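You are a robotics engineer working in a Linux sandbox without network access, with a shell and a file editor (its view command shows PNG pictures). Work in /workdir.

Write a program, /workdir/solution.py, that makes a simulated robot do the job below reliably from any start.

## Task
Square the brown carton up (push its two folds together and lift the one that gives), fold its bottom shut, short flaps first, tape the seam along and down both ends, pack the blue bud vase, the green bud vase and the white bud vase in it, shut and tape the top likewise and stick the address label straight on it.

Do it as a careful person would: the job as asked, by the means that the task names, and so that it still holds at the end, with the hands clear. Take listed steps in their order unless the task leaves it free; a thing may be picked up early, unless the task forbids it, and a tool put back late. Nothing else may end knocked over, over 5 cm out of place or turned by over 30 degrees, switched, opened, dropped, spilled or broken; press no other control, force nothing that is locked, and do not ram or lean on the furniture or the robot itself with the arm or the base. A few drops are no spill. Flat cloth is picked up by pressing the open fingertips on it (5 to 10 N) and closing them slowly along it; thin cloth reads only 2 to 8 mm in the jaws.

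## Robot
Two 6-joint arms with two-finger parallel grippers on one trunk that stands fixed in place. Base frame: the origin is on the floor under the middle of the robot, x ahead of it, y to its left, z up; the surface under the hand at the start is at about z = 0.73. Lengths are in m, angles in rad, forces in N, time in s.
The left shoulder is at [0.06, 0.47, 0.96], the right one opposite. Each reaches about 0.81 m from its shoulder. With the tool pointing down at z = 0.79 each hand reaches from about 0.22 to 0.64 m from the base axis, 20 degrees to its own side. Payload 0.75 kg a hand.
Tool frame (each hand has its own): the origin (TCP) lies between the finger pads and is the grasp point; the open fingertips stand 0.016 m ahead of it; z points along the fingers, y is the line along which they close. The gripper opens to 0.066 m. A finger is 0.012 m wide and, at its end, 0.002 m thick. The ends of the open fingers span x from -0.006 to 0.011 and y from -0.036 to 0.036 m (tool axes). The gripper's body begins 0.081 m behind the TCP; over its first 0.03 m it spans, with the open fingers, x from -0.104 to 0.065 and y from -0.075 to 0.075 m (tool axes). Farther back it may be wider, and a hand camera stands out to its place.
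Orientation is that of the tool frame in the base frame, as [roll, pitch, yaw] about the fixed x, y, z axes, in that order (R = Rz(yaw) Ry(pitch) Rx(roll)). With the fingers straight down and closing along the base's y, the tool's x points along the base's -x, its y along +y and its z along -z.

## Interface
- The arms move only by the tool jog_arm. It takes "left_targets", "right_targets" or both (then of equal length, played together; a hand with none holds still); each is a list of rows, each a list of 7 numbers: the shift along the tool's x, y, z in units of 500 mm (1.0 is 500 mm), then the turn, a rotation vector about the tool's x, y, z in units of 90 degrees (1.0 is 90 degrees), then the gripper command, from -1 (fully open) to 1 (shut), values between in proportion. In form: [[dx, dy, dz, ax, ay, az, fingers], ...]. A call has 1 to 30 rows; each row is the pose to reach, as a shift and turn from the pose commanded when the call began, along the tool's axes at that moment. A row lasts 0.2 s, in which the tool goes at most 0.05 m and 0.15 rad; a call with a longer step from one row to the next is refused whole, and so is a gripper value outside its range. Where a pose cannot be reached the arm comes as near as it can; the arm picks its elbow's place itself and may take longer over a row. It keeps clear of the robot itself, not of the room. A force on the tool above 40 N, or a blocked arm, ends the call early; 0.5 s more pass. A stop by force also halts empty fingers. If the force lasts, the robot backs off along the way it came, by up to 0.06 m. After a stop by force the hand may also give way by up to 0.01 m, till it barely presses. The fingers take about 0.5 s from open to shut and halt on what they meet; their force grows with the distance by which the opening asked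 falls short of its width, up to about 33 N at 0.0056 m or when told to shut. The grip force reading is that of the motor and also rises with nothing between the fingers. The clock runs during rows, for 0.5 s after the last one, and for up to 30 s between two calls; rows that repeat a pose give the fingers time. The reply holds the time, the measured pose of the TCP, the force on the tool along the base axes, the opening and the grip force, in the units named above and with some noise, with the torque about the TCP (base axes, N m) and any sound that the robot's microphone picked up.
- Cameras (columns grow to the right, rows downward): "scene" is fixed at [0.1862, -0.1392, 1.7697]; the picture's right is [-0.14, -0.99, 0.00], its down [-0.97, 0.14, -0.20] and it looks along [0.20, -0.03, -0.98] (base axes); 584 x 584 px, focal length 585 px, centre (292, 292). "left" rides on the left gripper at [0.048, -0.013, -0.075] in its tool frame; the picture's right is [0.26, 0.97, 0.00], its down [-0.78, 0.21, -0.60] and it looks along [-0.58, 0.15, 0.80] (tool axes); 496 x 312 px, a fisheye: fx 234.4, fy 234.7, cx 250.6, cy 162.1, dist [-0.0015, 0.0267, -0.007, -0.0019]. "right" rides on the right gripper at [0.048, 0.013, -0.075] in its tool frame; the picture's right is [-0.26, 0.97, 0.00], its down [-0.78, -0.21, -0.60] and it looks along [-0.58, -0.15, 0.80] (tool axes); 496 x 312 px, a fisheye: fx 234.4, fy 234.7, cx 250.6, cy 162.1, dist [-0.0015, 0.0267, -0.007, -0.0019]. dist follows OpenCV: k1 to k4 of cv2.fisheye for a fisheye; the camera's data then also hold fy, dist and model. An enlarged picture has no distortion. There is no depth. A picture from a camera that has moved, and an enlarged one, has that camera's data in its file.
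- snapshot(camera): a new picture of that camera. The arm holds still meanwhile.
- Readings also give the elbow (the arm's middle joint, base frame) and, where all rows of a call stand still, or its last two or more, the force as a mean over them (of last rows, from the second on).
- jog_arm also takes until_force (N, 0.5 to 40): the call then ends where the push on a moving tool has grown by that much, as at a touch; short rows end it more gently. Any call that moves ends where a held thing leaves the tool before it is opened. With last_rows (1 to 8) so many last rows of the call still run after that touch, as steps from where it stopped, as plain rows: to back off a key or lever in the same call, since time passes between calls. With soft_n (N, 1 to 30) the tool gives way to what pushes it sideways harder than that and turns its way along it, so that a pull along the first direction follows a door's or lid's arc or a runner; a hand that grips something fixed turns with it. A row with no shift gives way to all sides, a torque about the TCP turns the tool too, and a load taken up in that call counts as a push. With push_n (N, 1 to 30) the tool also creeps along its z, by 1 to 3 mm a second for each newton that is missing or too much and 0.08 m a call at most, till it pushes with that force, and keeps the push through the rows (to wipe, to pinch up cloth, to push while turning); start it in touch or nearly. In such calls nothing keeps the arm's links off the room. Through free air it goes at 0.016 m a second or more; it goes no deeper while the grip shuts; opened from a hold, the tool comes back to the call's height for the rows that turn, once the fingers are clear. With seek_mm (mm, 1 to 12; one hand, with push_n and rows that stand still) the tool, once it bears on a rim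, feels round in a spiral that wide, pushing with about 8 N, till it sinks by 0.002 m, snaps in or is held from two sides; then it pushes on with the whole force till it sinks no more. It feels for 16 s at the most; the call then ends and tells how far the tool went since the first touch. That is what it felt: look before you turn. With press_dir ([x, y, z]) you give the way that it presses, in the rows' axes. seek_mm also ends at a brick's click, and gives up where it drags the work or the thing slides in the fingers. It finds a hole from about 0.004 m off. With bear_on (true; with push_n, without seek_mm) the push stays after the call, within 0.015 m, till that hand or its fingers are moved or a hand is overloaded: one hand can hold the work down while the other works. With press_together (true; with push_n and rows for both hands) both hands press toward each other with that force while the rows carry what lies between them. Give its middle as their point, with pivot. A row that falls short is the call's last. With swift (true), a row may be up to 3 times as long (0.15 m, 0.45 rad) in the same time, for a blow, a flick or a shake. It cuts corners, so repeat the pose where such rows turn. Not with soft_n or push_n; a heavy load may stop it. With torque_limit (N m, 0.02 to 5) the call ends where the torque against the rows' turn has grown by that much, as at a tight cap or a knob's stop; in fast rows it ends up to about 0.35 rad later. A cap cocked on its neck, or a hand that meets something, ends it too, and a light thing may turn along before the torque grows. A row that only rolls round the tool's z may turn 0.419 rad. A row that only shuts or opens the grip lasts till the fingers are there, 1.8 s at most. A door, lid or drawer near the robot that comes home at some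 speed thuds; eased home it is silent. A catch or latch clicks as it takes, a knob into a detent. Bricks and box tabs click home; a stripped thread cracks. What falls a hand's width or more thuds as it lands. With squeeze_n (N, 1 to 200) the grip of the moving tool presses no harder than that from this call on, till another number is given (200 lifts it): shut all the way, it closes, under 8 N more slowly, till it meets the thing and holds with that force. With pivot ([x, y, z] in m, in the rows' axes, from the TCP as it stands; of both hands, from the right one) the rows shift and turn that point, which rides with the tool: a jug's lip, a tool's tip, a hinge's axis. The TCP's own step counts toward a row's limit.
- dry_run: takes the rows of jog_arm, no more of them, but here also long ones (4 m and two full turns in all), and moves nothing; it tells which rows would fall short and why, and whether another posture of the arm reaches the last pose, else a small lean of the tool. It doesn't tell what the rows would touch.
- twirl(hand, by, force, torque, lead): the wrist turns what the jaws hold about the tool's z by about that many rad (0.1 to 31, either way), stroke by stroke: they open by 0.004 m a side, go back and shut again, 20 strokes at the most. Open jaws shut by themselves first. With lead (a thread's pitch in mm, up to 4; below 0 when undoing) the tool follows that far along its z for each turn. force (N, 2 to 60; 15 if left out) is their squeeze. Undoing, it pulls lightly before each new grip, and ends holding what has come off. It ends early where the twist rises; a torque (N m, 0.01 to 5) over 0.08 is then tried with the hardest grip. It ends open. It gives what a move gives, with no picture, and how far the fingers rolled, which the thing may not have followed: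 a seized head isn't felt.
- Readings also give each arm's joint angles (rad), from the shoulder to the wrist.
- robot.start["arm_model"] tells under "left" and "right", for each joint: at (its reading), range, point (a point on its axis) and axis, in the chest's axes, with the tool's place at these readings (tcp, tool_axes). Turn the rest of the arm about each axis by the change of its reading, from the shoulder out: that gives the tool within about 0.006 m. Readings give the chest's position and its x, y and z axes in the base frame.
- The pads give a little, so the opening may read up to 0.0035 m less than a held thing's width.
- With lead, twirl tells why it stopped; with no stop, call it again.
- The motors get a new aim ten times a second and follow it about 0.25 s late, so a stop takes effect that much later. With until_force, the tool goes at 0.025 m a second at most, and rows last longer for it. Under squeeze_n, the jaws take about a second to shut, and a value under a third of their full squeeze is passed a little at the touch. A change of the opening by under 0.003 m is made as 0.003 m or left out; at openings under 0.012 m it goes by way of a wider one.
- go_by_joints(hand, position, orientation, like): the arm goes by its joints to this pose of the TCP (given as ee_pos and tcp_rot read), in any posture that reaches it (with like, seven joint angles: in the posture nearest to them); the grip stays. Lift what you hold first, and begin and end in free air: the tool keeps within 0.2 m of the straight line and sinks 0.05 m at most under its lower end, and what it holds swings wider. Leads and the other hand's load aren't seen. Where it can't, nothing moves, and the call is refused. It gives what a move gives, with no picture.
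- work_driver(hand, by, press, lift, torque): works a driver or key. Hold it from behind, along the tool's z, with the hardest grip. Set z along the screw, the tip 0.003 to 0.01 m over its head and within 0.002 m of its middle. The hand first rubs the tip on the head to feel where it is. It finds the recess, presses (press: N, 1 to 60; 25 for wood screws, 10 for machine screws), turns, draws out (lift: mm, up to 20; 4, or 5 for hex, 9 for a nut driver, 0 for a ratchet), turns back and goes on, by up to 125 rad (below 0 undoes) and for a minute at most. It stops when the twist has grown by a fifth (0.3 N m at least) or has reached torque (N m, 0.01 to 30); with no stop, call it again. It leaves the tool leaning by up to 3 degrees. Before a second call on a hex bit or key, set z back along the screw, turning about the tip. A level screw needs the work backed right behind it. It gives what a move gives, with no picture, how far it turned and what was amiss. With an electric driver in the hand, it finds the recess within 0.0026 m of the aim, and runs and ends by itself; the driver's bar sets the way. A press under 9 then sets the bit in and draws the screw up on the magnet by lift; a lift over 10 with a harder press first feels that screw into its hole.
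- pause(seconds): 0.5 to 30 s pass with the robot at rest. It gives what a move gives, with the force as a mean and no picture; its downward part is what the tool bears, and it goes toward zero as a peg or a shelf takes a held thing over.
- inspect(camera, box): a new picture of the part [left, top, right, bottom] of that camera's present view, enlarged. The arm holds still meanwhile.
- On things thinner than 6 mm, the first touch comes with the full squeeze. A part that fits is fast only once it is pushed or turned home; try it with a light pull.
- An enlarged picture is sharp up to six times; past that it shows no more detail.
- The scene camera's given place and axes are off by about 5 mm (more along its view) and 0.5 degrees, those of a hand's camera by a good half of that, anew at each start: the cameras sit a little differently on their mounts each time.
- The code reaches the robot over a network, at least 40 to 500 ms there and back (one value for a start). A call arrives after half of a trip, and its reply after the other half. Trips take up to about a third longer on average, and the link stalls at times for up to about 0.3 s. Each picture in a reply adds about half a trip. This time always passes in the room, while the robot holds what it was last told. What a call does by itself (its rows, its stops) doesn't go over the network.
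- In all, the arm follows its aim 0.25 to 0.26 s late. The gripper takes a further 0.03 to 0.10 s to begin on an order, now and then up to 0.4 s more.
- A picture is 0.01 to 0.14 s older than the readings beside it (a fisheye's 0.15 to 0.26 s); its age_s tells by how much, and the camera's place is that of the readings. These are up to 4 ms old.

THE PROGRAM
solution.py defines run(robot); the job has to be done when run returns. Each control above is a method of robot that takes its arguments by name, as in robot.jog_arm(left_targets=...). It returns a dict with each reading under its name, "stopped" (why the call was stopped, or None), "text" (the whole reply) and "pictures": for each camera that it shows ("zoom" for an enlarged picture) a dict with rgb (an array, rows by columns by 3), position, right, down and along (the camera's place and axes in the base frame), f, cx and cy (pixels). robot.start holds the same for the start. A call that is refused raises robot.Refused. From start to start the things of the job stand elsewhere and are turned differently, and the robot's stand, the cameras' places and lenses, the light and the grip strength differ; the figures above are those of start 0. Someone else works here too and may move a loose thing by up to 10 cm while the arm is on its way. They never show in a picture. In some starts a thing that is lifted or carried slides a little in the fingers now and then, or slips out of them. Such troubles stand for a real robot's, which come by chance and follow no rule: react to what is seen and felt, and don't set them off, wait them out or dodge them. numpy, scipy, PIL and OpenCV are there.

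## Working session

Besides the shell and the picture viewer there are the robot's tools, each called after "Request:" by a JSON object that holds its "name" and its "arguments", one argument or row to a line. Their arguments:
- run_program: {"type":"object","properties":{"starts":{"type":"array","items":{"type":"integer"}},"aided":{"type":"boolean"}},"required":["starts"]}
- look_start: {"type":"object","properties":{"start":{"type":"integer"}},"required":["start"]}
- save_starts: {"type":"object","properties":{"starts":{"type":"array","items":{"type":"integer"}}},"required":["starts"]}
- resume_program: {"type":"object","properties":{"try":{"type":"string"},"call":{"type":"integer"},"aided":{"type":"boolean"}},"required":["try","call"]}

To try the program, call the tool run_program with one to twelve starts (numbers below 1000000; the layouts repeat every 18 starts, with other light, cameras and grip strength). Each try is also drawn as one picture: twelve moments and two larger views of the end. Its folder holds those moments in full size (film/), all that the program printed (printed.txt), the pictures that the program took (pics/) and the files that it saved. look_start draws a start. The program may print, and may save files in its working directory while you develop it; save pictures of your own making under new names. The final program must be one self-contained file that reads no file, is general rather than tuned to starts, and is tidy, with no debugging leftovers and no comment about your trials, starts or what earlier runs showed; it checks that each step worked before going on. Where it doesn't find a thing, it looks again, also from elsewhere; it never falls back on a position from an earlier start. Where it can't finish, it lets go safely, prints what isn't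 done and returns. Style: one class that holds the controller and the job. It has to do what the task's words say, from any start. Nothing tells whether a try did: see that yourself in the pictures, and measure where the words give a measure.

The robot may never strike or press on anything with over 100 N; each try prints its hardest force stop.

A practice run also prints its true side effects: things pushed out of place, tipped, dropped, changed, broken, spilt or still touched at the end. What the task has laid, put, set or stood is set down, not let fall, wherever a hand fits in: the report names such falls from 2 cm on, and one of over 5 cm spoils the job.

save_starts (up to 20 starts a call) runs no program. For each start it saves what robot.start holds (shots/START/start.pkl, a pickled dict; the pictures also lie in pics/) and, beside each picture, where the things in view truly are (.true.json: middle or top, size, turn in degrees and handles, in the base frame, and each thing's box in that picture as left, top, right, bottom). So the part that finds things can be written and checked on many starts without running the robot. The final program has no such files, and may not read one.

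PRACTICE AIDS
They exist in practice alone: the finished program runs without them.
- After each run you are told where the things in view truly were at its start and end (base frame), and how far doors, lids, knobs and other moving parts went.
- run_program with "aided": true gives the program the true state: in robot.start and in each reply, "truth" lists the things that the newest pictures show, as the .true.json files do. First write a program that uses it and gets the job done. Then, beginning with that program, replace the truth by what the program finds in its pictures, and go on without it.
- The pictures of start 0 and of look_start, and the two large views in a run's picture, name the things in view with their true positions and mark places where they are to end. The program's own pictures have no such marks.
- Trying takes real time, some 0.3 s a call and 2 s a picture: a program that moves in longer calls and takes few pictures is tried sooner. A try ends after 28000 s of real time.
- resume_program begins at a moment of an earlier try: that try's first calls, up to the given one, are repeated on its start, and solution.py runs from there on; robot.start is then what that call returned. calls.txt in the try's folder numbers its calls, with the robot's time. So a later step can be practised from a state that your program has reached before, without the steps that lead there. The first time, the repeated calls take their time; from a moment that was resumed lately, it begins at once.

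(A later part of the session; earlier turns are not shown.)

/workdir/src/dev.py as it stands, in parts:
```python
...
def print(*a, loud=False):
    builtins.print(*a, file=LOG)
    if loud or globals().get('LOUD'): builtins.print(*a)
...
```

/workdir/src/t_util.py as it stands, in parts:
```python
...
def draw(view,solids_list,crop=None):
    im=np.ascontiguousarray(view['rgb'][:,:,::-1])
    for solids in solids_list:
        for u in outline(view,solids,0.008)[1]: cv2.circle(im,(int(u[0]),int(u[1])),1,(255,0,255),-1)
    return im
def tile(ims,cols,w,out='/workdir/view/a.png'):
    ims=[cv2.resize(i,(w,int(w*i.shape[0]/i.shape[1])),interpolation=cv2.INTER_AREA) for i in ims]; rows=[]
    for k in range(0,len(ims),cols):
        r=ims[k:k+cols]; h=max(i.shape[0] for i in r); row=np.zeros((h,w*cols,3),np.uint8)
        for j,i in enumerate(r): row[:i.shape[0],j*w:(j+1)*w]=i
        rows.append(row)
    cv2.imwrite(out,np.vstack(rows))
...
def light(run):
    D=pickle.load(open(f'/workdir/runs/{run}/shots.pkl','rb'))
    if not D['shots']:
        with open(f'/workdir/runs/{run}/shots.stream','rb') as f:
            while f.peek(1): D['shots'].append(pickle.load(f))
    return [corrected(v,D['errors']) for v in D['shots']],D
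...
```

Request:
{"name": "run_program", "arguments": {
  "starts": [0,4,7,11],
  "aided": true
}}

```text
start 0: the program ran to its end; ended at 1150 s after 525 calls; force stops 0; side effects: none; picture: runs/156_start0/film.png
truly, at the start (base frame, m): brown carton middle [0.414, -0.231, 0.732], turned -92.0 degrees; bud vase middle [0.402, -0.038, 0.777], turned -91.0 degrees; brown carton inside top [0.372, -0.23, 0.798], turned -92.0 degrees; bud vase middle [0.395, 0.058, 0.777], turned -91.0 degrees; bud vase middle [0.316, 0.006, 0.777], turned -91.0 degrees; address label middle [0.538, -0.045, 0.805], turned -74.0 degrees; brown carton back wall middle [0.409, -0.361, 0.74], turned to 178.0 degrees (shut 90.0, open 0.0); vase board middle [0.36, 0.01, 0.736], turned 89.0 degrees; brown carton left wall middle [0.415, -0.196, 0.738], turned to 2.0 degrees (shut 90.0, open 0.0); brown carton back bottom flap middle [0.327, -0.358, 0.74], turned to 0.0 degrees (shut 90.0, open 0.0); brown carton back top flap middle [0.49, -0.364, 0.74], turned to 0.0 degrees (shut 90.0, open 0.0); brown carton front bottom flap middle [0.333, -0.228, 0.732], turned to 0.0 degrees (shut 90.0, open 0.0); brown carton front top flap middle [0.495, -0.235, 0.732], turned to 0.0 degrees (shut 90.0, open 0.0); brown carton left bottom flap middle [0.338, -0.193, 0.738], turned to 0.0 degrees (shut 90.0, open 0.0); brown carton left top flap middle [0.493, -0.199, 0.738], turned to 0.0 degrees (shut 90.0, open 0.0); label feeder middle [0.569, -0.036, 0.767], turned -74.0 degrees
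truly, at the end (base frame, m): brown carton middle [0.379, -0.235, 0.732], turned -118.0 degrees; bud vase middle [0.402, -0.038, 0.777], turned -91.0 degrees; brown carton inside top [0.342, -0.216, 0.798], turned -118.0 degrees; bud vase middle [0.395, 0.058, 0.777], turned -91.0 degrees; bud vase middle [0.316, 0.006, 0.777], turned -91.0 degrees; address label middle [0.538, -0.045, 0.805], turned -74.0 degrees; brown carton back bottom flap middle [0.246, -0.312, 0.74], turned to 0.0 degrees (shut 90.0, open 0.0); brown carton front bottom flap middle [0.307, -0.197, 0.732], turned to 0.0 degrees (shut 90.0, open 0.0); brown carton back wall middle [0.317, -0.35, 0.74], turned to 178.0 degrees (shut 90.0, open 0.0); brown carton left bottom flap middle [0.327, -0.168, 0.738], turned to 0.1 degrees (shut 90.0, open 0.0); brown carton left wall middle [0.395, -0.204, 0.738], turned to 2.0 degrees (shut 90.0, open 0.0); brown carton back top flap middle [0.389, -0.388, 0.74], turned to 0.7 degrees (shut 90.0, open 0.0); brown carton front top flap middle [0.45, -0.274, 0.732], turned to 0.3 degrees (shut 90.0, open 0.0); brown carton left top flap middle [0.464, -0.241, 0.738], turned to 0.1 degrees (shut 90.0, open 0.0); vase board middle [0.36, 0.01, 0.736], turned 89.0 degrees
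truly, parts that move: brown carton back wall turns from 90 (shut) to 0 (open) degrees: 178 at the start, 178 to 178 on the way, 178 at the end; brown carton left wall turns from 90 (shut) to 0 (open) degrees: 2 at the start, 2 to 2 on the way, 2 at the end; brown carton back bottom flap turns from 90 (shut) to 0 (open) degrees: 0 at the start, 0 to 0 on the way, 0 at the end; brown carton back top flap turns from 90 (shut) to 0 (open) degrees: 0 at the start, 0 to 0.7 on the way, 0.7 at the end; brown carton front bottom flap turns from 90 (shut) to 0 (open) degrees: 0 at the start, 0 to 0 on the way, 0 at the end; brown carton front top flap turns from 90 (shut) to 0 (open) degrees: 0 at the start, 0 to 0.3 on the way, 0.3 at the end; brown carton left bottom flap turns from 90 (shut) to 0 (open) degrees: 0 at the start, 0 to 0.1 on the way, 0.1 at the end; brown carton left top flap turns from 90 (shut) to 0 (open) degrees: 0 at the start, 0 to 0.1 on the way, 0.1 at the end
home ([0.447, -0.601, 0.759], 'tilt', 0, 'yaw', -18.0) call 74
drop at [ 0.507 -0.417  0.951] part 0.5
TROUBLE 0 call 94 NoneType: None
fell call 99
back True call 180
drop at [ 0.52  -0.458  0.94 ] part 0.34
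TROUBLE 1 call 201 NoneType: None
fell call 207
back True call 269
drop at [ 0.525 -0.482  0.932] part 0.28
TROUBLE 2 call 290 NoneType: None
fell call 296
TROUBLE 3 call 351 <run_path>.Trouble: the tape gun was not found
TROUBLE 3 call 407 <run_path>.Trouble: the tape gun was not found
TROUBLE 3 call 463 <run_path>.Trouble: the tape gun was not found
TROUBLE 3 call 519 <run_path>.Trouble: the tape gun was not found
back False call 525
end 1149.4 calls 525 real 1029 step 3 MB 234

start 4: the program ran to its end; ended at 1350 s after 573 calls; force stops 2, the hardest at 41 N; side effects: none; picture: runs/156_start4/film.png
truly, at the start (base frame, m): brown carton middle [0.471, -0.28, 0.732], turned -113.0 degrees; bud vase middle [0.444, 0.028, 0.777], turned 8.0 degrees; brown carton inside top [0.432, -0.264, 0.798], turned -113.0 degrees; bud vase middle [0.35, 0.006, 0.777], turned 8.0 degrees; bud vase middle [0.414, -0.064, 0.777], turned 8.0 degrees; address label middle [0.581, -0.046, 0.805], turned -61.0 degrees; vase board middle [0.403, -0.022, 0.736], turned -172.0 degrees; brown carton back bottom flap middle [0.346, -0.369, 0.74], turned to 0.0 degrees (shut 90.0, open 0.0); brown carton front bottom flap middle [0.396, -0.249, 0.732], turned to 0.0 degrees (shut 90.0, open 0.0); brown carton back wall middle [0.421, -0.4, 0.74], turned to 178.0 degrees (shut 90.0, open 0.0); brown carton left bottom flap middle [0.414, -0.218, 0.738], turned to 0.0 degrees (shut 90.0, open 0.0); brown carton left wall middle [0.485, -0.248, 0.738], turned to 2.0 degrees (shut 90.0, open 0.0); brown carton back top flap middle [0.496, -0.432, 0.74], turned to 0.0 degrees (shut 90.0, open 0.0); brown carton front top flap middle [0.546, -0.312, 0.732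], turned to 0.0 degrees (shut 90.0, open 0.0); brown carton left top flap middle [0.556, -0.278, 0.738], turned to 0.0 degrees (shut 90.0, open 0.0); label feeder middle [0.609, -0.03, 0.767], turned -61.0 degrees
truly, at the end (base frame, m): bud vase middle [0.444, 0.028, 0.777], turned 8.0 degrees; brown carton inside top [0.432, -0.264, 0.799], turned -113.0 degrees; bud vase middle [0.35, 0.006, 0.777], turned 8.0 degrees; bud vase middle [0.414, -0.064, 0.777], turned 8.0 degrees; address label middle [0.581, -0.046, 0.805], turned -61.0 degrees; brown carton back bottom flap middle [0.345, -0.368, 0.74], turned to 0.0 degrees (shut 90.0, open 0.0); red tape gun middle [0.45, -0.151, 0.784], turned 150.0 degrees; brown carton front bottom flap middle [0.396, -0.248, 0.732], turned to -0.1 degrees (shut 90.0, open 0.0); brown carton left bottom flap middle [0.413, -0.217, 0.738], turned to 0.5 degrees (shut 90.0, open 0.0); brown carton back wall middle [0.42, -0.4, 0.74], turned to 178.0 degrees (shut 90.0, open 0.0); brown carton left wall middle [0.485, -0.248, 0.738], turned to 2.0 degrees (shut 90.0, open 0.0); vase board middle [0.403, -0.022, 0.736], turned -172.0 degrees; brown carton back top flap middle [0.495, -0.431, 0.74], turned to 0.6 degrees (shut 90.0, open 0.0)
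truly, parts that move: brown carton back bottom flap turns from 90 (shut) to 0 (open) degrees: 0 at the start, 0 to 0 on the way, 0 at the end; brown carton front bottom flap turns from 90 (shut) to 0 (open) degrees: 0 at the start, -0.1 to 0.1 on the way, -0.1 at the end; brown carton back wall turns from 90 (shut) to 0 (open) degrees: 178 at the start, 178 to 178 on the way, 178 at the end; brown carton left bottom flap turns from 90 (shut) to 0 (open) degrees: 0 at the start, 0 to 0.5 on the way, 0.5 at the end; brown carton left wall turns from 90 (shut) to 0 (open) degrees: 2 at the start, 2 to 2 on the way, 2 at the end; brown carton back top flap turns from 90 (shut) to 0 (open) degrees: 0 at the start, 0 to 0.7 on the way, 0.6 at the end; brown carton front top flap turns from 90 (shut) to 0 (open) degrees: 0 at the start, 0 to 0.1 on the way, 0 at the end; brown carton left top flap turns from 90 (shut) to 0 (open) degrees: 0 at the start, 0 to 0.4 on the way, 0.4 at the end
home ([0.475, -0.626, 0.759], 'tilt', 0, 'yaw', 4.0) call 73
drop at [ 0.532 -0.568  0.904] part 0.13
TROUBLE 0 call 93 NoneType: None
fell call 99
TROUBLE 1 call 154 <run_path>.Trouble: the tape gun was not found
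TROUBLE 1 call 174 <run_path>.Trouble: the tape gun is out of reach
TROUBLE 1 call 213 at 41 N (the readings are from after the stop); the commanded pose is now the measured one
back True call 261
drop at [ 0.531 -0.45   0.936] part 0.42
TROUBLE 1 call 282 NoneType: None
fell call 288
back True call 327
drop at [ 0.516 -0.392  0.952] part 0.74
TROUBLE 2 call 349 NoneType: None
fell ([0.45, -0.151, 0.784], 'tilt', 73, 'yaw', 150.0) call 354
TROUBLE 3 call 411 <run_path>.Trouble: the tape gun was not found
TROUBLE 3 call 463 <run_path>.Trouble: the tape gun was not found
TROUBLE 3 call 515 <run_path>.Trouble: the tape gun was not found
TROUBLE 3 call 567 <run_path>.Trouble: the tape gun was not found
back False ([0.45, -0.151, 0.784], 'tilt', 73, 'yaw', 150.0) call 573
end 1349.2 calls 573 real 1246 step 3 MB 235

start 7: the program ran to its end; ended at 859 s after 356 calls; force stops 0; side effects: none; picture: runs/156_start7/film.png
truly, at the start (base frame, m): bud vase middle [0.431, -0.011, 0.777], turned -81.0 degrees; brown carton inside top [0.354, -0.233, 0.798], turned -107.0 degrees; bud vase middle [0.408, 0.083, 0.777], turned -81.0 degrees; bud vase middle [0.339, 0.018, 0.777], turned -81.0 degrees; address label middle [0.542, -0.048, 0.805], turned -86.0 degrees; brown carton back top flap middle [0.433, -0.394, 0.74], turned to 0.0 degrees (shut 90.0, open 0.0); brown carton back wall middle [0.355, -0.37, 0.74], turned to 178.0 degrees (shut 90.0, open 0.0); brown carton front top flap middle [0.472, -0.27, 0.732], turned to 0.0 degrees (shut 90.0, open 0.0); brown carton left top flap middle [0.479, -0.236, 0.738], turned to 0.0 degrees (shut 90.0, open 0.0); vase board middle [0.381, 0.03, 0.736], turned 99.0 degrees; brown carton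 left wall middle [0.405, -0.212, 0.738], turned to 2.0 degrees (shut 90.0, open 0.0); brown carton back bottom flap middle [0.278, -0.345, 0.74], turned to 0.0 degrees (shut 90.0, open 0.0); brown carton front bottom flap middle [0.317, -0.221, 0.732], turned to 0.0 degrees (shut 90.0, open 0.0); brown carton left bottom flap middle [0.331, -0.189, 0.738], turned to 0.0 degrees (shut 90.0, open 0.0); leaflet middle [0.723, -0.447, 0.863], turned -91.0 degrees; red tape gun middle [0.433, -0.633, 0.759], turned 11.0 degrees
truly, at the end (base frame, m): brown carton middle [0.395, -0.245, 0.732], turned -108.0 degrees; bud vase middle [0.431, -0.011, 0.777], turned -81.0 degrees; brown carton inside top [0.355, -0.232, 0.798], turned -108.0 degrees; bud vase middle [0.408, 0.083, 0.777], turned -81.0 degrees; bud vase middle [0.339, 0.018, 0.777], turned -81.0 degrees; address label middle [0.542, -0.048, 0.805], turned -86.0 degrees; brown carton back bottom flap middle [0.278, -0.344, 0.74], turned to 0.0 degrees (shut 90.0, open 0.0); brown carton front bottom flap middle [0.317, -0.22, 0.732], turned to 0.2 degrees (shut 90.0, open 0.0); brown carton left bottom flap middle [0.332, -0.188, 0.738], turned to 0.0 degrees (shut 90.0, open 0.0); red tape gun middle [0.414, -0.348, 0.768], turned 130.0 degrees; brown carton back wall middle [0.355, -0.369, 0.74], turned to 178.0 degrees (shut 90.0, open 0.0); brown carton left wall middle [0.406, -0.212, 0.738], turned to 2.0 degrees (shut 90.0, open 0.0); brown carton back top flap middle [0.432, -0.394, 0.74], turned to 0.5 degrees (shut 90.0, open 0.0); brown carton front top flap middle [0.472, -0.27, 0.732], turned to 0.1 degrees (shut 90.0, open 0.0); brown carton left top flap middle [0.479, -0.235, 0.738], turned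 to 0.4 degrees (shut 90.0, open 0.0); vase board middle [0.381, 0.03, 0.736], turned 99.0 degrees
truly, parts that move: brown carton back top flap turns from 90 (shut) to 0 (open) degrees: 0 at the start, 0 to 0.5 on the way, 0.5 at the end; brown carton back wall turns from 90 (shut) to 0 (open) degrees: 178 at the start, 178 to 178 on the way, 178 at the end; brown carton front top flap turns from 90 (shut) to 0 (open) degrees: 0 at the start, 0 to 0.1 on the way, 0.1 at the end; brown carton left top flap turns from 90 (shut) to 0 (open) degrees: 0 at the start, 0 to 0.4 on the way, 0.4 at the end; brown carton left wall turns from 90 (shut) to 0 (open) degrees: 2 at the start, 2 to 2 on the way, 2 at the end; brown carton back bottom flap turns from 90 (shut) to 0 (open) degrees: 0 at the start, 0 to 0 on the way, 0 at the end; brown carton front bottom flap turns from 90 (shut) to 0 (open) degrees: 0 at the start, 0 to 0.2 on the way, 0.2 at the end; brown carton left bottom flap turns from 90 (shut) to 0 (open) degrees: 0 at the start, 0 to 0 on the way, 0 at the end
home ([0.433, -0.633, 0.759], 'tilt', 0, 'yaw', 11.0) call 75
drop trouble the right hand has lost its hold
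TROUBLE 0 call 91 <run_path>.Trouble: the right hand has lost its hold
fell call 97
back True call 135
drop at [ 0.496 -0.411  0.955] part 0.84
TROUBLE 1 call 157 NoneType: None
fell ([0.47, -0.326, 0.788], 'tilt', 89, 'yaw', 106.0) call 162
TROUBLE 2 call 241 <run_path>.Trouble: the tape gun was not found
TROUBLE 2 call 294 <run_path>.Trouble: the tape gun was not found
TROUBLE 2 call 322 <run_path>.Trouble: the tape gun was not found
TROUBLE 2 call 350 <run_path>.Trouble: the tape gun was not found
back False ([0.414, -0.348, 0.768], 'tilt', 174, 'yaw', 130.0) call 356
end 857.0 calls 356 real 750 step 2 MB 235

start 11: the program ran to its end; ended at 721 s after 425 calls; force stops 0; side effects: none; picture: runs/156_start11/film.png
truly, at the start (base frame, m): brown carton middle [0.388, -0.334, 0.732], turned -63.0 degrees; bud vase middle [0.373, 0.011, 0.777], turned -93.0 degrees; brown carton inside top [0.351, -0.353, 0.798], turned -63.0 degrees; bud vase middle [0.371, 0.107, 0.777], turned -93.0 degrees; bud vase middle [0.29, 0.058, 0.777], turned -93.0 degrees; address label middle [0.477, -0.059, 0.805], turned -80.0 degrees; brown carton left wall middle [0.372, -0.302, 0.738], turned to 2.0 degrees (shut 90.0, open 0.0); brown carton left bottom flap middle [0.303, -0.338, 0.738], turned to 0.0 degrees (shut 90.0, open 0.0); vase board middle [0.333, 0.061, 0.736], turned 87.0 degrees; brown carton front bottom flap middle [0.316, -0.371, 0.732], turned to 0.0 degrees (shut 90.0, open 0.0); label feeder middle [0.508, -0.054, 0.767], turned -80.0 degrees; brown carton left top flap middle [0.441, -0.267, 0.738], turned to 0.0 degrees (shut 90.0, open 0.0); brown carton front top flap middle [0.46, -0.296, 0.732], turned to 0.0 degrees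 (shut 90.0, open 0.0); brown carton back wall middle [0.448, -0.449, 0.74], turned to 178.0 degrees (shut 90.0, open 0.0); brown carton back bottom flap middle [0.376, -0.486, 0.74], turned to 0.0 degrees (shut 90.0, open 0.0); brown carton back top flap middle [0.52, -0.412, 0.74], turned to 0.0 degrees (shut 90.0, open 0.0)
truly, at the end (base frame, m): brown carton middle [0.377, -0.327, 0.732], turned -72.0 degrees; bud vase middle [0.373, 0.011, 0.777], turned -93.0 degrees; brown carton inside top [0.337, -0.34, 0.798], turned -72.0 degrees; bud vase middle [0.371, 0.107, 0.777], turned -93.0 degrees; bud vase middle [0.29, 0.058, 0.777], turned -93.0 degrees; address label middle [0.477, -0.059, 0.805], turned -80.0 degrees; brown carton left bottom flap middle [0.292, -0.317, 0.738], turned to 0.1 degrees (shut 90.0, open 0.0); brown carton front bottom flap middle [0.299, -0.352, 0.732], turned to 0.0 degrees (shut 90.0, open 0.0); brown carton left wall middle [0.366, -0.293, 0.738], turned to 2.0 degrees (shut 90.0, open 0.0); vase board middle [0.333, 0.061, 0.736], turned 87.0 degrees; brown carton left top flap middle [0.439, -0.269, 0.738], turned to -0.0 degrees (shut 90.0, open 0.0); brown carton back bottom flap middle [0.34, -0.475, 0.74], turned to -0.0 degrees (shut 90.0, open 0.0); brown carton front top flap middle [0.454, -0.301, 0.732], turned to 0.5 degrees (shut 90.0, open 0.0); brown carton back wall middle [0.417, -0.45, 0.74], turned to 178.0 degrees (shut 90.0, open 0.0)
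truly, parts that move: brown carton left wall turns from 90 (shut) to 0 (open) degrees: 2 at the start, 2 to 2 on the way, 2 at the end; brown carton left bottom flap turns from 90 (shut) to 0 (open) degrees: 0 at the start, 0 to 0.1 on the way, 0.1 at the end; brown carton front bottom flap turns from 90 (shut) to 0 (open) degrees: 0 at the start, 0 to 0 on the way, 0 at the end; brown carton left top flap turns from 90 (shut) to 0 (open) degrees: 0 at the start, 0 to 0 on the way, -0 at the end; brown carton front top flap turns from 90 (shut) to 0 (open) degrees: 0 at the start, 0 to 0.5 on the way, 0.5 at the end; brown carton back wall turns from 90 (shut) to 0 (open) degrees: 178 at the start, 178 to 178 on the way, 178 at the end; brown carton back bottom flap turns from 90 (shut) to 0 (open) degrees: 0 at the start, -0.1 to 0 on the way, -0 at the end; brown carton back top flap turns from 90 (shut) to 0 (open) degrees: 0 at the start, -1.2 to 0.6 on the way, 0.6 at the end
home ([0.422, -0.675, 0.759], 'tilt', 0, 'yaw', 23.0) call 74
drop trouble the tape gun is not in the fingers as it should be
TROUBLE 0 call 89 <run_path>.Trouble: the tape gun is not in the fingers as it should be
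fell call 99
back True call 137
drop trouble the tape gun is not in the fingers as it should be
TROUBLE 1 call 153 <run_path>.Trouble: the tape gun is not in the fingers as it should be
TROUBLE 1 call 160 <run_path>.Trouble: the tape gun is not in the fingers as it should be
fell call 166
back True call 204
drop at [ 0.479 -0.506  0.928] part 0.49
TROUBLE 2 call 225 NoneType: None
fell call 230
TROUBLE 3 call 287 <run_path>.Trouble: an arm fell short of a pose
back True call 328
drop at [ 0.48 -0.49  0.93] part 0.54
TROUBLE 3 call 349 NoneType: None
fell call 354
TROUBLE 4 call 373 <run_path>.Trouble: the tape gun is out of reach
TROUBLE 4 call 388 <run_path>.Trouble: the tape gun is out of reach
TROUBLE 4 call 403 <run_path>.Trouble: the tape gun is out of reach
TROUBLE 4 call 418 <run_path>.Trouble: the tape gun is out of reach
back False call 425
end 718.4 calls 425 real 482 step 4 MB 233
```

```bash
cd /workdir/runs; F='^  File\|^    [a-z~^].*(\|Traceback\|^ *[~^]*$\|^<run_path>\|watch\|things\|MARK\|after:\|NoneType\|trouble:\|gun q\|most recent\|^   l \['; for s in 11; do awk '/^home/,0' 156_start$s/log.txt | grep -v "$F" | cut -c1-130; done
```

```text
home ([0.422, -0.675, 0.759], 'tilt', 0, 'yaw', 23.0) call 74
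   gun fit 2 0 [ 0.568 -0.67  22.57 ] [0.38 0.41 0.47] 82
   gun near 1.0 62
   handle 0.0221 29.1
   slip [-0.523  0.503  2.566] [ 0.07  -1.022  1.862] [0.12]
drop trouble the tape gun is not in the fingers as it should be
TROUBLE 0 call 89 <run_path>.Trouble: the tape gun is not in the fingers as it should be
    J.take_gun()
   >> 91 ['stopped in row 1 (right hand): the held thing left the tool; the commanded pose is now the measured one']
fell call 99
STEP 1 laying the tape gun back
   gun fit 2 0 [ 0.549 -0.692 33.169] [0.69 0.59 0.79] 137
   gun fit 2 0 [ 0.549 -0.69  33.436] [0.66 0.59 0.8 ] 140
   gun near 0.9838709677419355 61
   handle 0.0221 28.8
   slip [4.615 0.249 6.018] [ -0.248 -10.459  -0.35 ] [0.96]
  laid l [0.162 0.248 0.987] e[-3  3  2] F[-1  0 -1] r [ 0.394 -0.708  0.746] e[ 5 -1  6] F[-8  9 17]
back True call 137
   gun fit 2 0 [ 0.568 -0.671 22.48 ] [0.71 0.69 0.85] 146
   gun near 1.0 63
   handle 0.0221 29.0
   slip [-14.656   0.34   -2.28 ] [-0.061  7.173  1.68 ] [0.28]
drop trouble the tape gun is not in the fingers as it should be
TROUBLE 1 call 153 <run_path>.Trouble: the tape gun is not in the fingers as it should be
    J.take_gun()
   >> 157 ['stopped in row 3 (right hand): the held thing left the tool; the commanded pose is now the measured one']
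IN RECOVER 331, in glide
TROUBLE 1 call 160 <run_path>.Trouble: the tape gun is not in the fingers as it should be
    J.take_gun()
fell call 166
STEP 2 laying the tape gun back
   gun fit 2 0 [ 0.547 -0.715  7.289] [0.69 0.72 0.88] 153
   gun fit 2 0 [ 0.547 -0.715  7.182] [0.61 0.65 0.88] 152
   gun near 1.0 62
   handle 0.0221 29.3
   slip [ 6.129 -0.123  3.4  ] [-0.262 -8.208 -0.275] [0.98]
  laid l [0.162 0.248 0.987] e[-3  3  2] F[0 0 1] r [ 0.392 -0.713  0.743] e[ 2 -4  5] F[-6  9 12]
back True call 204
   gun fit 2 0 [ 0.567 -0.68  21.436] [0.72 0.69 0.84] 145
   gun near 1.0 63
   handle 0.0221 29.1
   slip [5.631 0.484 2.615] [-0.026 -2.777 -0.475] [0.95]
drop at [ 0.479 -0.506  0.928] part 0.49
fell call 230
STEP 3 laying the tape gun back
   gun fit 2 2 [ 0.517 -0.594 96.353] [0.51 0.5  0.61] 59
   gun fit 2 2 [  0.508  -0.595 100.091] [0.47 0.46 0.54] 53
   gun fit 2 2 [ 0.532 -0.6   92.66 ] [0.19 0.18 0.23] 23
   gun fit 3 2 [ 0.52  -0.601 95.812] [0.35 0.33 0.39] 57
   gun fit 2 2 [ 0.52  -0.601 95.812] [0.53 0.47 0.6 ] 57
   tip (-1, 92, 180) -0.006950029684422144
   gun near 0.9354838709677419 29
   gun fit 2 1 [  0.364  -0.596 117.21 ] [0.43 0.5  0.49] 69
   gun fit 2 1 [  0.364  -0.598 117.098] [0.4  0.54 0.39] 56
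   hang (88, 0) 0.018017699831559764
   gun near 0.8823529411764706 30
   >> 285 ["right hand out of reach, approached as far as the arm can: row 1 (row 1: the arm can't take that pose from this postur
Trouble with laying the tape gun back: an arm fell short of a pose.
TROUBLE 3 call 287 <run_path>.Trouble: an arm fell short of a pose
, in return_gun
   gun fit 2 0 [ 0.545 -0.697 21.588] [0.7  0.65 0.82] 141
   gun fit 2 0 [ 0.545 -0.698 21.463] [0.65 0.62 0.81] 140
   gun near 1.0 62
   handle 0.0221 29.1
   slip [6.943 0.181 3.503] [-0.204 -8.372 -0.25 ] [1.0]
  laid l [0.162 0.248 0.987] e[-3  3  2] F[0 1 0] r [ 0.391 -0.715  0.742] e[4 0 6] F[-10  11  17]
back True call 328
   gun fit 2 0 [ 0.567 -0.682 21.238] [0.73 0.67 0.86] 148
   gun near 1.0 63
   handle 0.0221 28.6
   slip [7.251 0.457 3.603] [-0.199 -5.02  -0.263] [0.95]
drop at [ 0.48 -0.49  0.93] part 0.54
fell call 354
STEP 4 laying the tape gun back
   gun fit 2 0 [ 0.634 -0.302 94.407] [0.61 0.51 0.81] 137
   gun fit 2 0 [ 0.635 -0.302 94.377] [0.64 0.53 0.8 ] 129
   gun fit 2 0 [ 0.636 -0.302 94.233] [0.6  0.42 0.7 ] 114
   hang (88, 0) -0.02550342369508784
Trouble with laying the tape gun back: the tape gun is out of reach.
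TROUBLE 4 call 373 <run_path>.Trouble: the tape gun is out of reach
   gun fit 2 0 [ 0.635 -0.302 94.306] [0.66 0.54 0.82] 133
   gun fit 2 0 [ 0.635 -0.301 94.427] [0.62 0.42 0.75] 123
   hang (88, 0) -0.025361461752971784
Trouble with laying the tape gun back: the tape gun is out of reach.
TROUBLE 4 call 388 <run_path>.Trouble: the tape gun is out of reach
   gun fit 2 0 [ 0.635 -0.301 94.39 ] [0.65 0.54 0.8 ] 130
   gun fit 2 0 [ 0.635 -0.302 94.281] [0.6  0.43 0.73] 119
   hang (88, 0) -0.025466228489751504
Trouble with laying the tape gun back: the tape gun is out of reach.
TROUBLE 4 call 403 <run_path>.Trouble: the tape gun is out of reach
   gun fit 2 0 [ 0.635 -0.302 94.342] [0.66 0.54 0.8 ] 129
   gun fit 2 0 [ 0.635 -0.302 94.356] [0.62 0.42 0.75] 122
   hang (88, 0) -0.025473827524830312
Trouble with laying the tape gun back: the tape gun is out of reach.
TROUBLE 4 call 418 <run_path>.Trouble: the tape gun is out of reach
back False call 425
end 718.4 calls 425 real 482 step 4 MB 233
```

```bash
cd /workdir/src; python3 - <<'EOF'
from t_util import *
V,D=light('156_start11')
W=[v for v in V if 80<=v['call']<=100 or 145<=v['call']<=166 or 190<=v['call']<=197]; print([(v['call'],v['camera'][0]) for v in W])
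tile([draw(v,[]) for v in W],5,330)
EOF
sed -n '82,93p;148,161p' ../runs/156_start11/calls.txt | cut -c1-160
```

```text
[(83, 'r'), (89, 'r'), (90, 's'), (98, 's'), (99, 's'), (147, 'r'), (153, 'r'), (154, 's'), (161, 's'), (165, 's'), (166, 's'), (192, 'r')]
82 132.7 s pause
83 133.1 s snapshot
84 135.3 s jog_arm
85 136.9 s jog_arm
86 138.3 s pause
87 141.2 s jog_arm
88 142.7 s pause
89 143.1 s snapshot
90 143.9 s inspect
91 145.6 s jog_arm
92 146.7 s go_by_joints
93 147.9 s go_by_joints
148 238.8 s jog_arm
149 240.3 s jog_arm
150 241.8 s pause
151 244.9 s jog_arm
152 246.4 s pause
153 246.8 s snapshot
154 247.5 s inspect
155 250.1 s jog_arm
156 251.8 s jog_arm
157 254.0 s jog_arm
158 255.1 s go_by_joints
159 256.3 s go_by_joints
160 258.2 s jog_arm
161 258.6 s inspect
```

View /workdir/view/a.png

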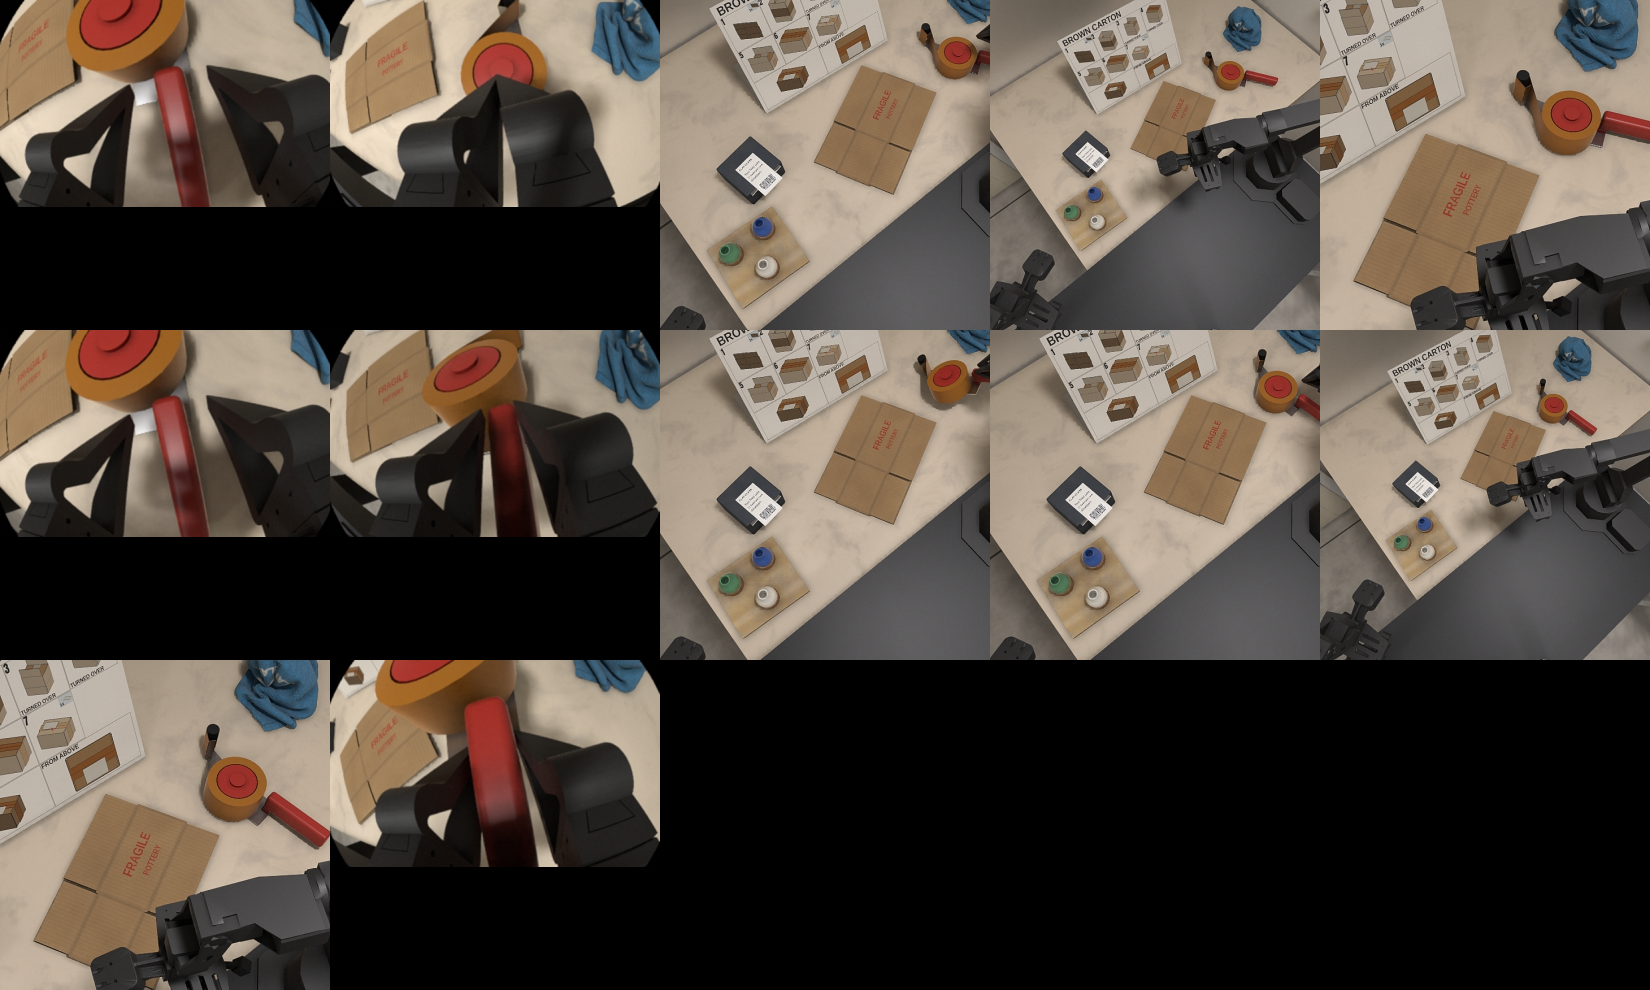

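```bash
cd /workdir/runs; F='^  File\|^    [a-z~^].*(\|Traceback\|^ *[~^]*$\|^<run_path>\|watch\|things\|MARK\|after:\|NoneType\|trouble:\|gun q\|most recent\|^   l \[\|handle\|laid l\|slip\|^Trouble\|STEP\|gun near 1.0'; for s in 0 4 7; do echo == $s; awk '/^home/,0' 156_start$s/log.txt | grep -v "$F" | cut -c1-100 | awk '/gun fit/{n++; if(n>7) next} !/gun fit/{n=0} /not found/{t++; if(t>1) n=99} /^back/{t=0} {print}' | tr -s ' ' ; done
```

```text
== 0
home ([0.447, -0.601, 0.759], 'tilt', 0, 'yaw', -18.0) call 74
 gun fit 2 0 [ 0.568 -0.693 -17.864] [0.55 0.56 0.62] 108
drop at [ 0.507 -0.417 0.951] part 0.5
fell call 99
 gun fit 2 2 [ 0.594 -0.442 60.866] [0.69 0.36 0.6 ] 52
 gun fit 2 2 [ 0.581 -0.438 64.32 ] [0.56 0.5 0.76] 70
 gun fit 2 2 [ 0.582 -0.438 64.252] [0.57 0.39 0.77] 71
 tip (-1, 66, 0) 0.015
 gun near 0.8043478260869565 37
 gun fit 2 1 [ 0.481 -0.372 76.725] [0.46 0.38 0.6 ] 86
 gun fit 2 1 [ 0.481 -0.372 76.809] [0.4 0.38 0.54] 77
 hang (88, 0) 0.03
 gun near 0.90625 29
 gun fit 2 0 [ 0.557 -0.692 -18.095] [0.61 0.64 0.72] 127
back True call 180
 gun fit 2 0 [ 0.58 -0.67 -9.752] [0.69 0.63 0.76] 133
drop at [ 0.52 -0.458 0.94 ] part 0.34
 >> 198 ['heard: thud']
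fell call 207
 gun fit 2 1 [ 0.525 -0.404 50.089] [0.4 0.36 0.4 ] 49
 gun fit 2 1 [ 0.525 -0.404 50.101] [0.46 0.36 0.44] 64
 gun fit 2 1 [ 0.526 -0.403 50.164] [0.34 0.33 0.36] 51
 hang (88, 0) 0.03
 gun near 0.90625 29
 gun fit 2 0 [ 0.569 -0.675 -10.889] [0.59 0.67 0.81] 127
back True call 269
 gun fit 2 0 [ 0.583 -0.672 -9.878] [0.69 0.67 0.78] 137
drop at [ 0.525 -0.482 0.932] part 0.28
 >> 287 ['heard: thud']
fell call 296
 gun fit 2 1 [ 0.224 -0.542 123.644] [0.14 0.37 0.42] 17
 gun fit 3 1 [ 0.237 -0.52 111.587] [0.13 0.32 0.28] 30
 gun fit 2 2 [ 0.336 -0.588 108.879] [0.2 0.05 0.13] 8
 gun fit 4 1 [ 0.236 -0.52 112.282] [0.14 0.37 0.32] 57
 gun fit 3 1 [ 0.232 -0.524 113.763] [0.14 0.24 0.22] 31
 gun fit 1 1 [ 0.222 -0.542 122.963] [0.27 0.43 0.24] 17
 gun fit 5 1 [ 0.236 -0.52 112.495] [0.12 0.36 0.26] 52
TROUBLE 3 call 351 <run_path>.Trouble: the tape gun was not found
 gun fit 2 1 [ 0.224 -0.542 123.615] [0.14 0.37 0.38] 16
 gun fit 3 1 [ 0.237 -0.52 111.6 ] [0.13 0.33 0.27] 29
 gun fit 2 1 [ 0.257 -0.692 121.491] [0.11 0.14 0.1 ] 8
 gun fit 4 1 [ 0.236 -0.521 112.703] [0.13 0.37 0.27] 48
 gun fit 3 1 [ 0.233 -0.522 112.61 ] [0.14 0.24 0.26] 36
 gun fit 1 1 [ 0.223 -0.541 122.826] [0.26 0.42 0.26] 18
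 gun fit 5 1 [ 0.236 -0.521 112.775] [0.12 0.37 0.25] 51
TROUBLE 3 call 407 <run_path>.Trouble: the tape gun was not found
TROUBLE 3 call 463 <run_path>.Trouble: the tape gun was not found
TROUBLE 3 call 519 <run_path>.Trouble: the tape gun was not found
back False call 525
end 1149.4 calls 525 real 1029 step 3 MB 234
== 4
home ([0.475, -0.626, 0.759], 'tilt', 0, 'yaw', 4.0) call 73
 gun fit 2 0 [ 0.62 -0.666 3.759] [0.51 0.64 0.67] 116
drop at [ 0.532 -0.568 0.904] part 0.13
 >> 90 ['heard: thud']
fell call 99
 gun fit 2 1 [ 0.682 -0.725 1.404] [0.42 0.2 0.51] 65
 gun fit 3 1 [ 0.682 -0.725 1.461] [0.36 0.15 0.47] 81
 gun fit 2 3 [ 0.684 -0.737 8.491] [0.34 0.12 0.52] 49
 gun fit 4 1 [ 0.685 -0.723 1.811] [0.32 0.18 0.42] 103
 gun fit 3 2 [ 0.613 -0.644 31.873] [0.32 0.06 0.31] 44
 gun fit 1 1 [ 0.681 -0.715 4.05 ] [0.19 0.25 0.34] 24
 gun fit 5 1 [ 0.685 -0.723 1.811] [0.25 0.14 0.42] 103
TROUBLE 1 call 154 <run_path>.Trouble: the tape gun was not found
 gun fit 2 3 [ 0.681 -0.743 6.263] [0.41 0.22 0.59] 46
 gun fit 2 3 [ 0.68 -0.743 6.33 ] [0.57 0.23 0.67] 62
 gun fit 2 3 [ 0.681 -0.744 6.504] [0.31 0.21 0.47] 44
 tip (-1, 66, 0) -0.029185912814532887
TROUBLE 1 call 174 <run_path>.Trouble: the tape gun is out of reach
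 gun fit 2 3 [ 0.68 -0.741 6.758] [0.55 0.24 0.66] 61
 gun fit 2 3 [ 0.681 -0.743 6.772] [0.31 0.19 0.49] 46
 gun fit 3 1 [ 0.678 -0.716 3.708] [0.22 0.34 0.35] 74
 hang (88, 0) 0.03
 >> 208 ['stopped in row 9 (right hand): the force on the tool passed its limit at 41 N (the readi
 >> 211 ['stopped in row 3 (right hand): the force on the tool passed its limit at 41 N (the readi
TROUBLE 1 call 213 at 41 N (the readings are from after the stop); the commanded pose is now the mea
take_gun()
 gun fit 2 0 [ 0.616 -0.675 2.184] [0.64 0.72 0.91] 158
 gun fit 2 0 [ 0.616 -0.675 2.183] [0.65 0.72 0.9 ] 155
back True call 261
 gun fit 2 0 [ 0.622 -0.667 3.2 ] [0.71 0.73 0.92] 158
drop at [ 0.531 -0.45 0.936] part 0.42
fell call 288
 gun fit 2 0 [ 0.684 -0.505 68.249] [0.6 0.63 0.8 ] 130
 gun fit 2 0 [ 0.684 -0.506 68.154] [0.65 0.64 0.85] 148
 gun near 0.9649122807017544 55
back True call 327
 gun fit 2 0 [ 0.625 -0.672 2.612] [0.72 0.73 0.92] 156
drop at [ 0.516 -0.392 0.952] part 0.74
fell ([0.45, -0.151, 0.784], 'tilt', 73, 'yaw', 150.0) call 354
 gun fit 2 2 [ 0.366 -0.097 150.361] [0.58 0.14 0.57] 52
 gun fit 3 2 [ 0.369 -0.097 149.892] [0.55 0.09 0.43] 60
 gun fit 2 2 [ 0.383 -0.07 142.513] [0.55 0.08 0.23] 22
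 gun fit 4 2 [ 0.366 -0.097 150.453] [0.55 0.09 0.51] 94
 gun fit 3 2 [ 0.367 -0.097 150.307] [0.54 0.07 0.46] 64
 gun fit 1 3 [ 0.333 -0.057 146.732] [0.72 0.1 0.68] 32
 gun fit 5 2 [ 0.366 -0.098 150.485] [0.51 0.08 0.47] 108
TROUBLE 3 call 411 <run_path>.Trouble: the tape gun was not found
 gun fit 2 2 [ 0.366 -0.097 150.343] [0.59 0.14 0.58] 53
 gun fit 3 2 [ 0.367 -0.097 150.24 ] [0.56 0.09 0.48] 67
 gun fit 2 2 [ 0.395 -0.056 138.088] [0.57 0.08 0.22] 21
 gun fit 4 2 [ 0.367 -0.098 150.447] [0.56 0.09 0.51] 93
 gun fit 3 2 [ 0.367 -0.097 150.318] [0.55 0.07 0.45] 60
 gun fit 1 3 [ 0.334 -0.057 146.726] [0.7 0.11 0.67] 31
 gun fit 5 2 [ 0.366 -0.098 150.536] [0.51 0.08 0.47] 107
TROUBLE 3 call 463 <run_path>.Trouble: the tape gun was not found
TROUBLE 3 call 515 <run_path>.Trouble: the tape gun was not found
TROUBLE 3 call 567 <run_path>.Trouble: the tape gun was not found
back False ([0.45, -0.151, 0.784], 'tilt', 73, 'yaw', 150.0) call 573
end 1349.2 calls 573 real 1246 step 3 MB 235
== 7
home ([0.433, -0.633, 0.759], 'tilt', 0, 'yaw', 11.0) call 75
 gun fit 2 0 [ 0.574 -0.662 9.535] [0.64 0.59 0.71] 124
 >> 88 ['stopped in row 7 (right hand): the held thing left the tool; the commanded pose is now th
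drop trouble the right hand has lost its hold
TROUBLE 0 call 91 <run_path>.Trouble: the right hand has lost its hold
 J.take_gun()
fell call 97
 gun fit 2 0 [ 0.572 -0.662 12.368] [0.62 0.73 0.79] 125
 gun fit 2 0 [ 0.572 -0.662 12.4 ] [0.62 0.72 0.73] 125
back True call 135
 gun fit 2 0 [ 0.574 -0.661 8.976] [0.72 0.71 0.76] 133
drop at [ 0.496 -0.411 0.955] part 0.84
fell ([0.47, -0.326, 0.788], 'tilt', 89, 'yaw', 106.0) call 162
 gun fit 2 2 [ 0.452 -0.224 103.201] [0.53 0.19 0.72] 67
 gun fit 3 2 [ 0.442 -0.227 105.837] [0.52 0.18 0.74] 102
 gun fit 2 3 [ 0.463 -0.184 99.415] [0.48 0.18 0.43] 40
 gun fit 4 2 [ 0.439 -0.227 106.319] [0.55 0.12 0.57] 106
 gun fit 3 2 [ 0.441 -0.228 105.974] [0.55 0.1 0.49] 69
 gun fit 1 3 [ 0.395 -0.203 112.692] [0.75 0.09 0.85] 41
 gun fit 5 2 [ 0.441 -0.227 106.096] [0.53 0.12 0.5 ] 117
 tip (-1, 80, 0) -0.003309474177883076
 gun near 0.782608695652174 36
 gun fit 2 1 [ 0.289 -0.277 129.585] [0.41 0.24 0.3 ] 43
 gun fit 2 1 [ 0.289 -0.277 129.542] [0.44 0.28 0.27] 38
 gun fit 3 1 [ 0.287 -0.274 129.044] [0.36 0.15 0.27] 56
 gun fit 2 1 [ 0.308 -0.254 123.466] [0.32 0.1 0.38] 53
 gun fit 4 1 [ 0.288 -0.273 128.136] [0.33 0.1 0.19] 54
 gun fit 3 2 [ 0.598 -0.582 -43.961] [0.3 0.02 0.26] 36
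 gun fit 1 3 [ 0.301 -0.264 129.502] [0.3 0.07 0.4 ] 19
TROUBLE 2 call 241 <run_path>.Trouble: the tape gun was not found
 gun fit 2 1 [ 0.289 -0.277 129.355] [0.42 0.29 0.29] 40
 gun fit 3 1 [ 0.299 -0.259 125.854] [0.39 0.17 0.33] 70
 gun fit 2 2 [ 0.277 -0.345 153.412] [0.39 0.16 0.23] 21
 gun fit 4 1 [ 0.292 -0.26 127.258] [0.36 0.15 0.34] 97
 gun fit 3 1 [ 0.286 -0.253 127.378] [0.36 0.12 0.41] 87
 gun fit 1 1 [ 0.288 -0.254 126.559] [0.37 0.16 0.63] 45
 gun fit 5 1 [ 0.296 -0.261 126.675] [0.37 0.14 0.36] 125
TROUBLE 2 call 294 <run_path>.Trouble: the tape gun was not found
TROUBLE 2 call 322 <run_path>.Trouble: the tape gun was not found
TROUBLE 2 call 350 <run_path>.Trouble: the tape gun was not found
back False ([0.414, -0.348, 0.768], 'tilt', 174, 'yaw', 130.0) call 356
end 857.0 calls 356 real 750 step 2 MB 235
```

```bash
cd /workdir/src; python3 - <<'EOF'
from t_util import *
ims=[]
for run,calls in (('156_start0',(206,207,295,296,310)),('156_start4',(98,99,170,353,354)),('156_start7',(161,162,175,241,356))):
    V,D=light(run)
    for c in calls:
        v=min(V,key=lambda v:abs(v['call']-c)); print(v['call'],v['camera'][0],end='; '); ims.append(draw(v,[]))
tile(ims,5,340)
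EOF
```

```text
206 s; 207 s; 295 s; 296 s; 309 r; 98 s; 99 s; 170 r; 353 s; 354 s; 161 s; 162 s; 175 r; 241 r; 356 s; 
```

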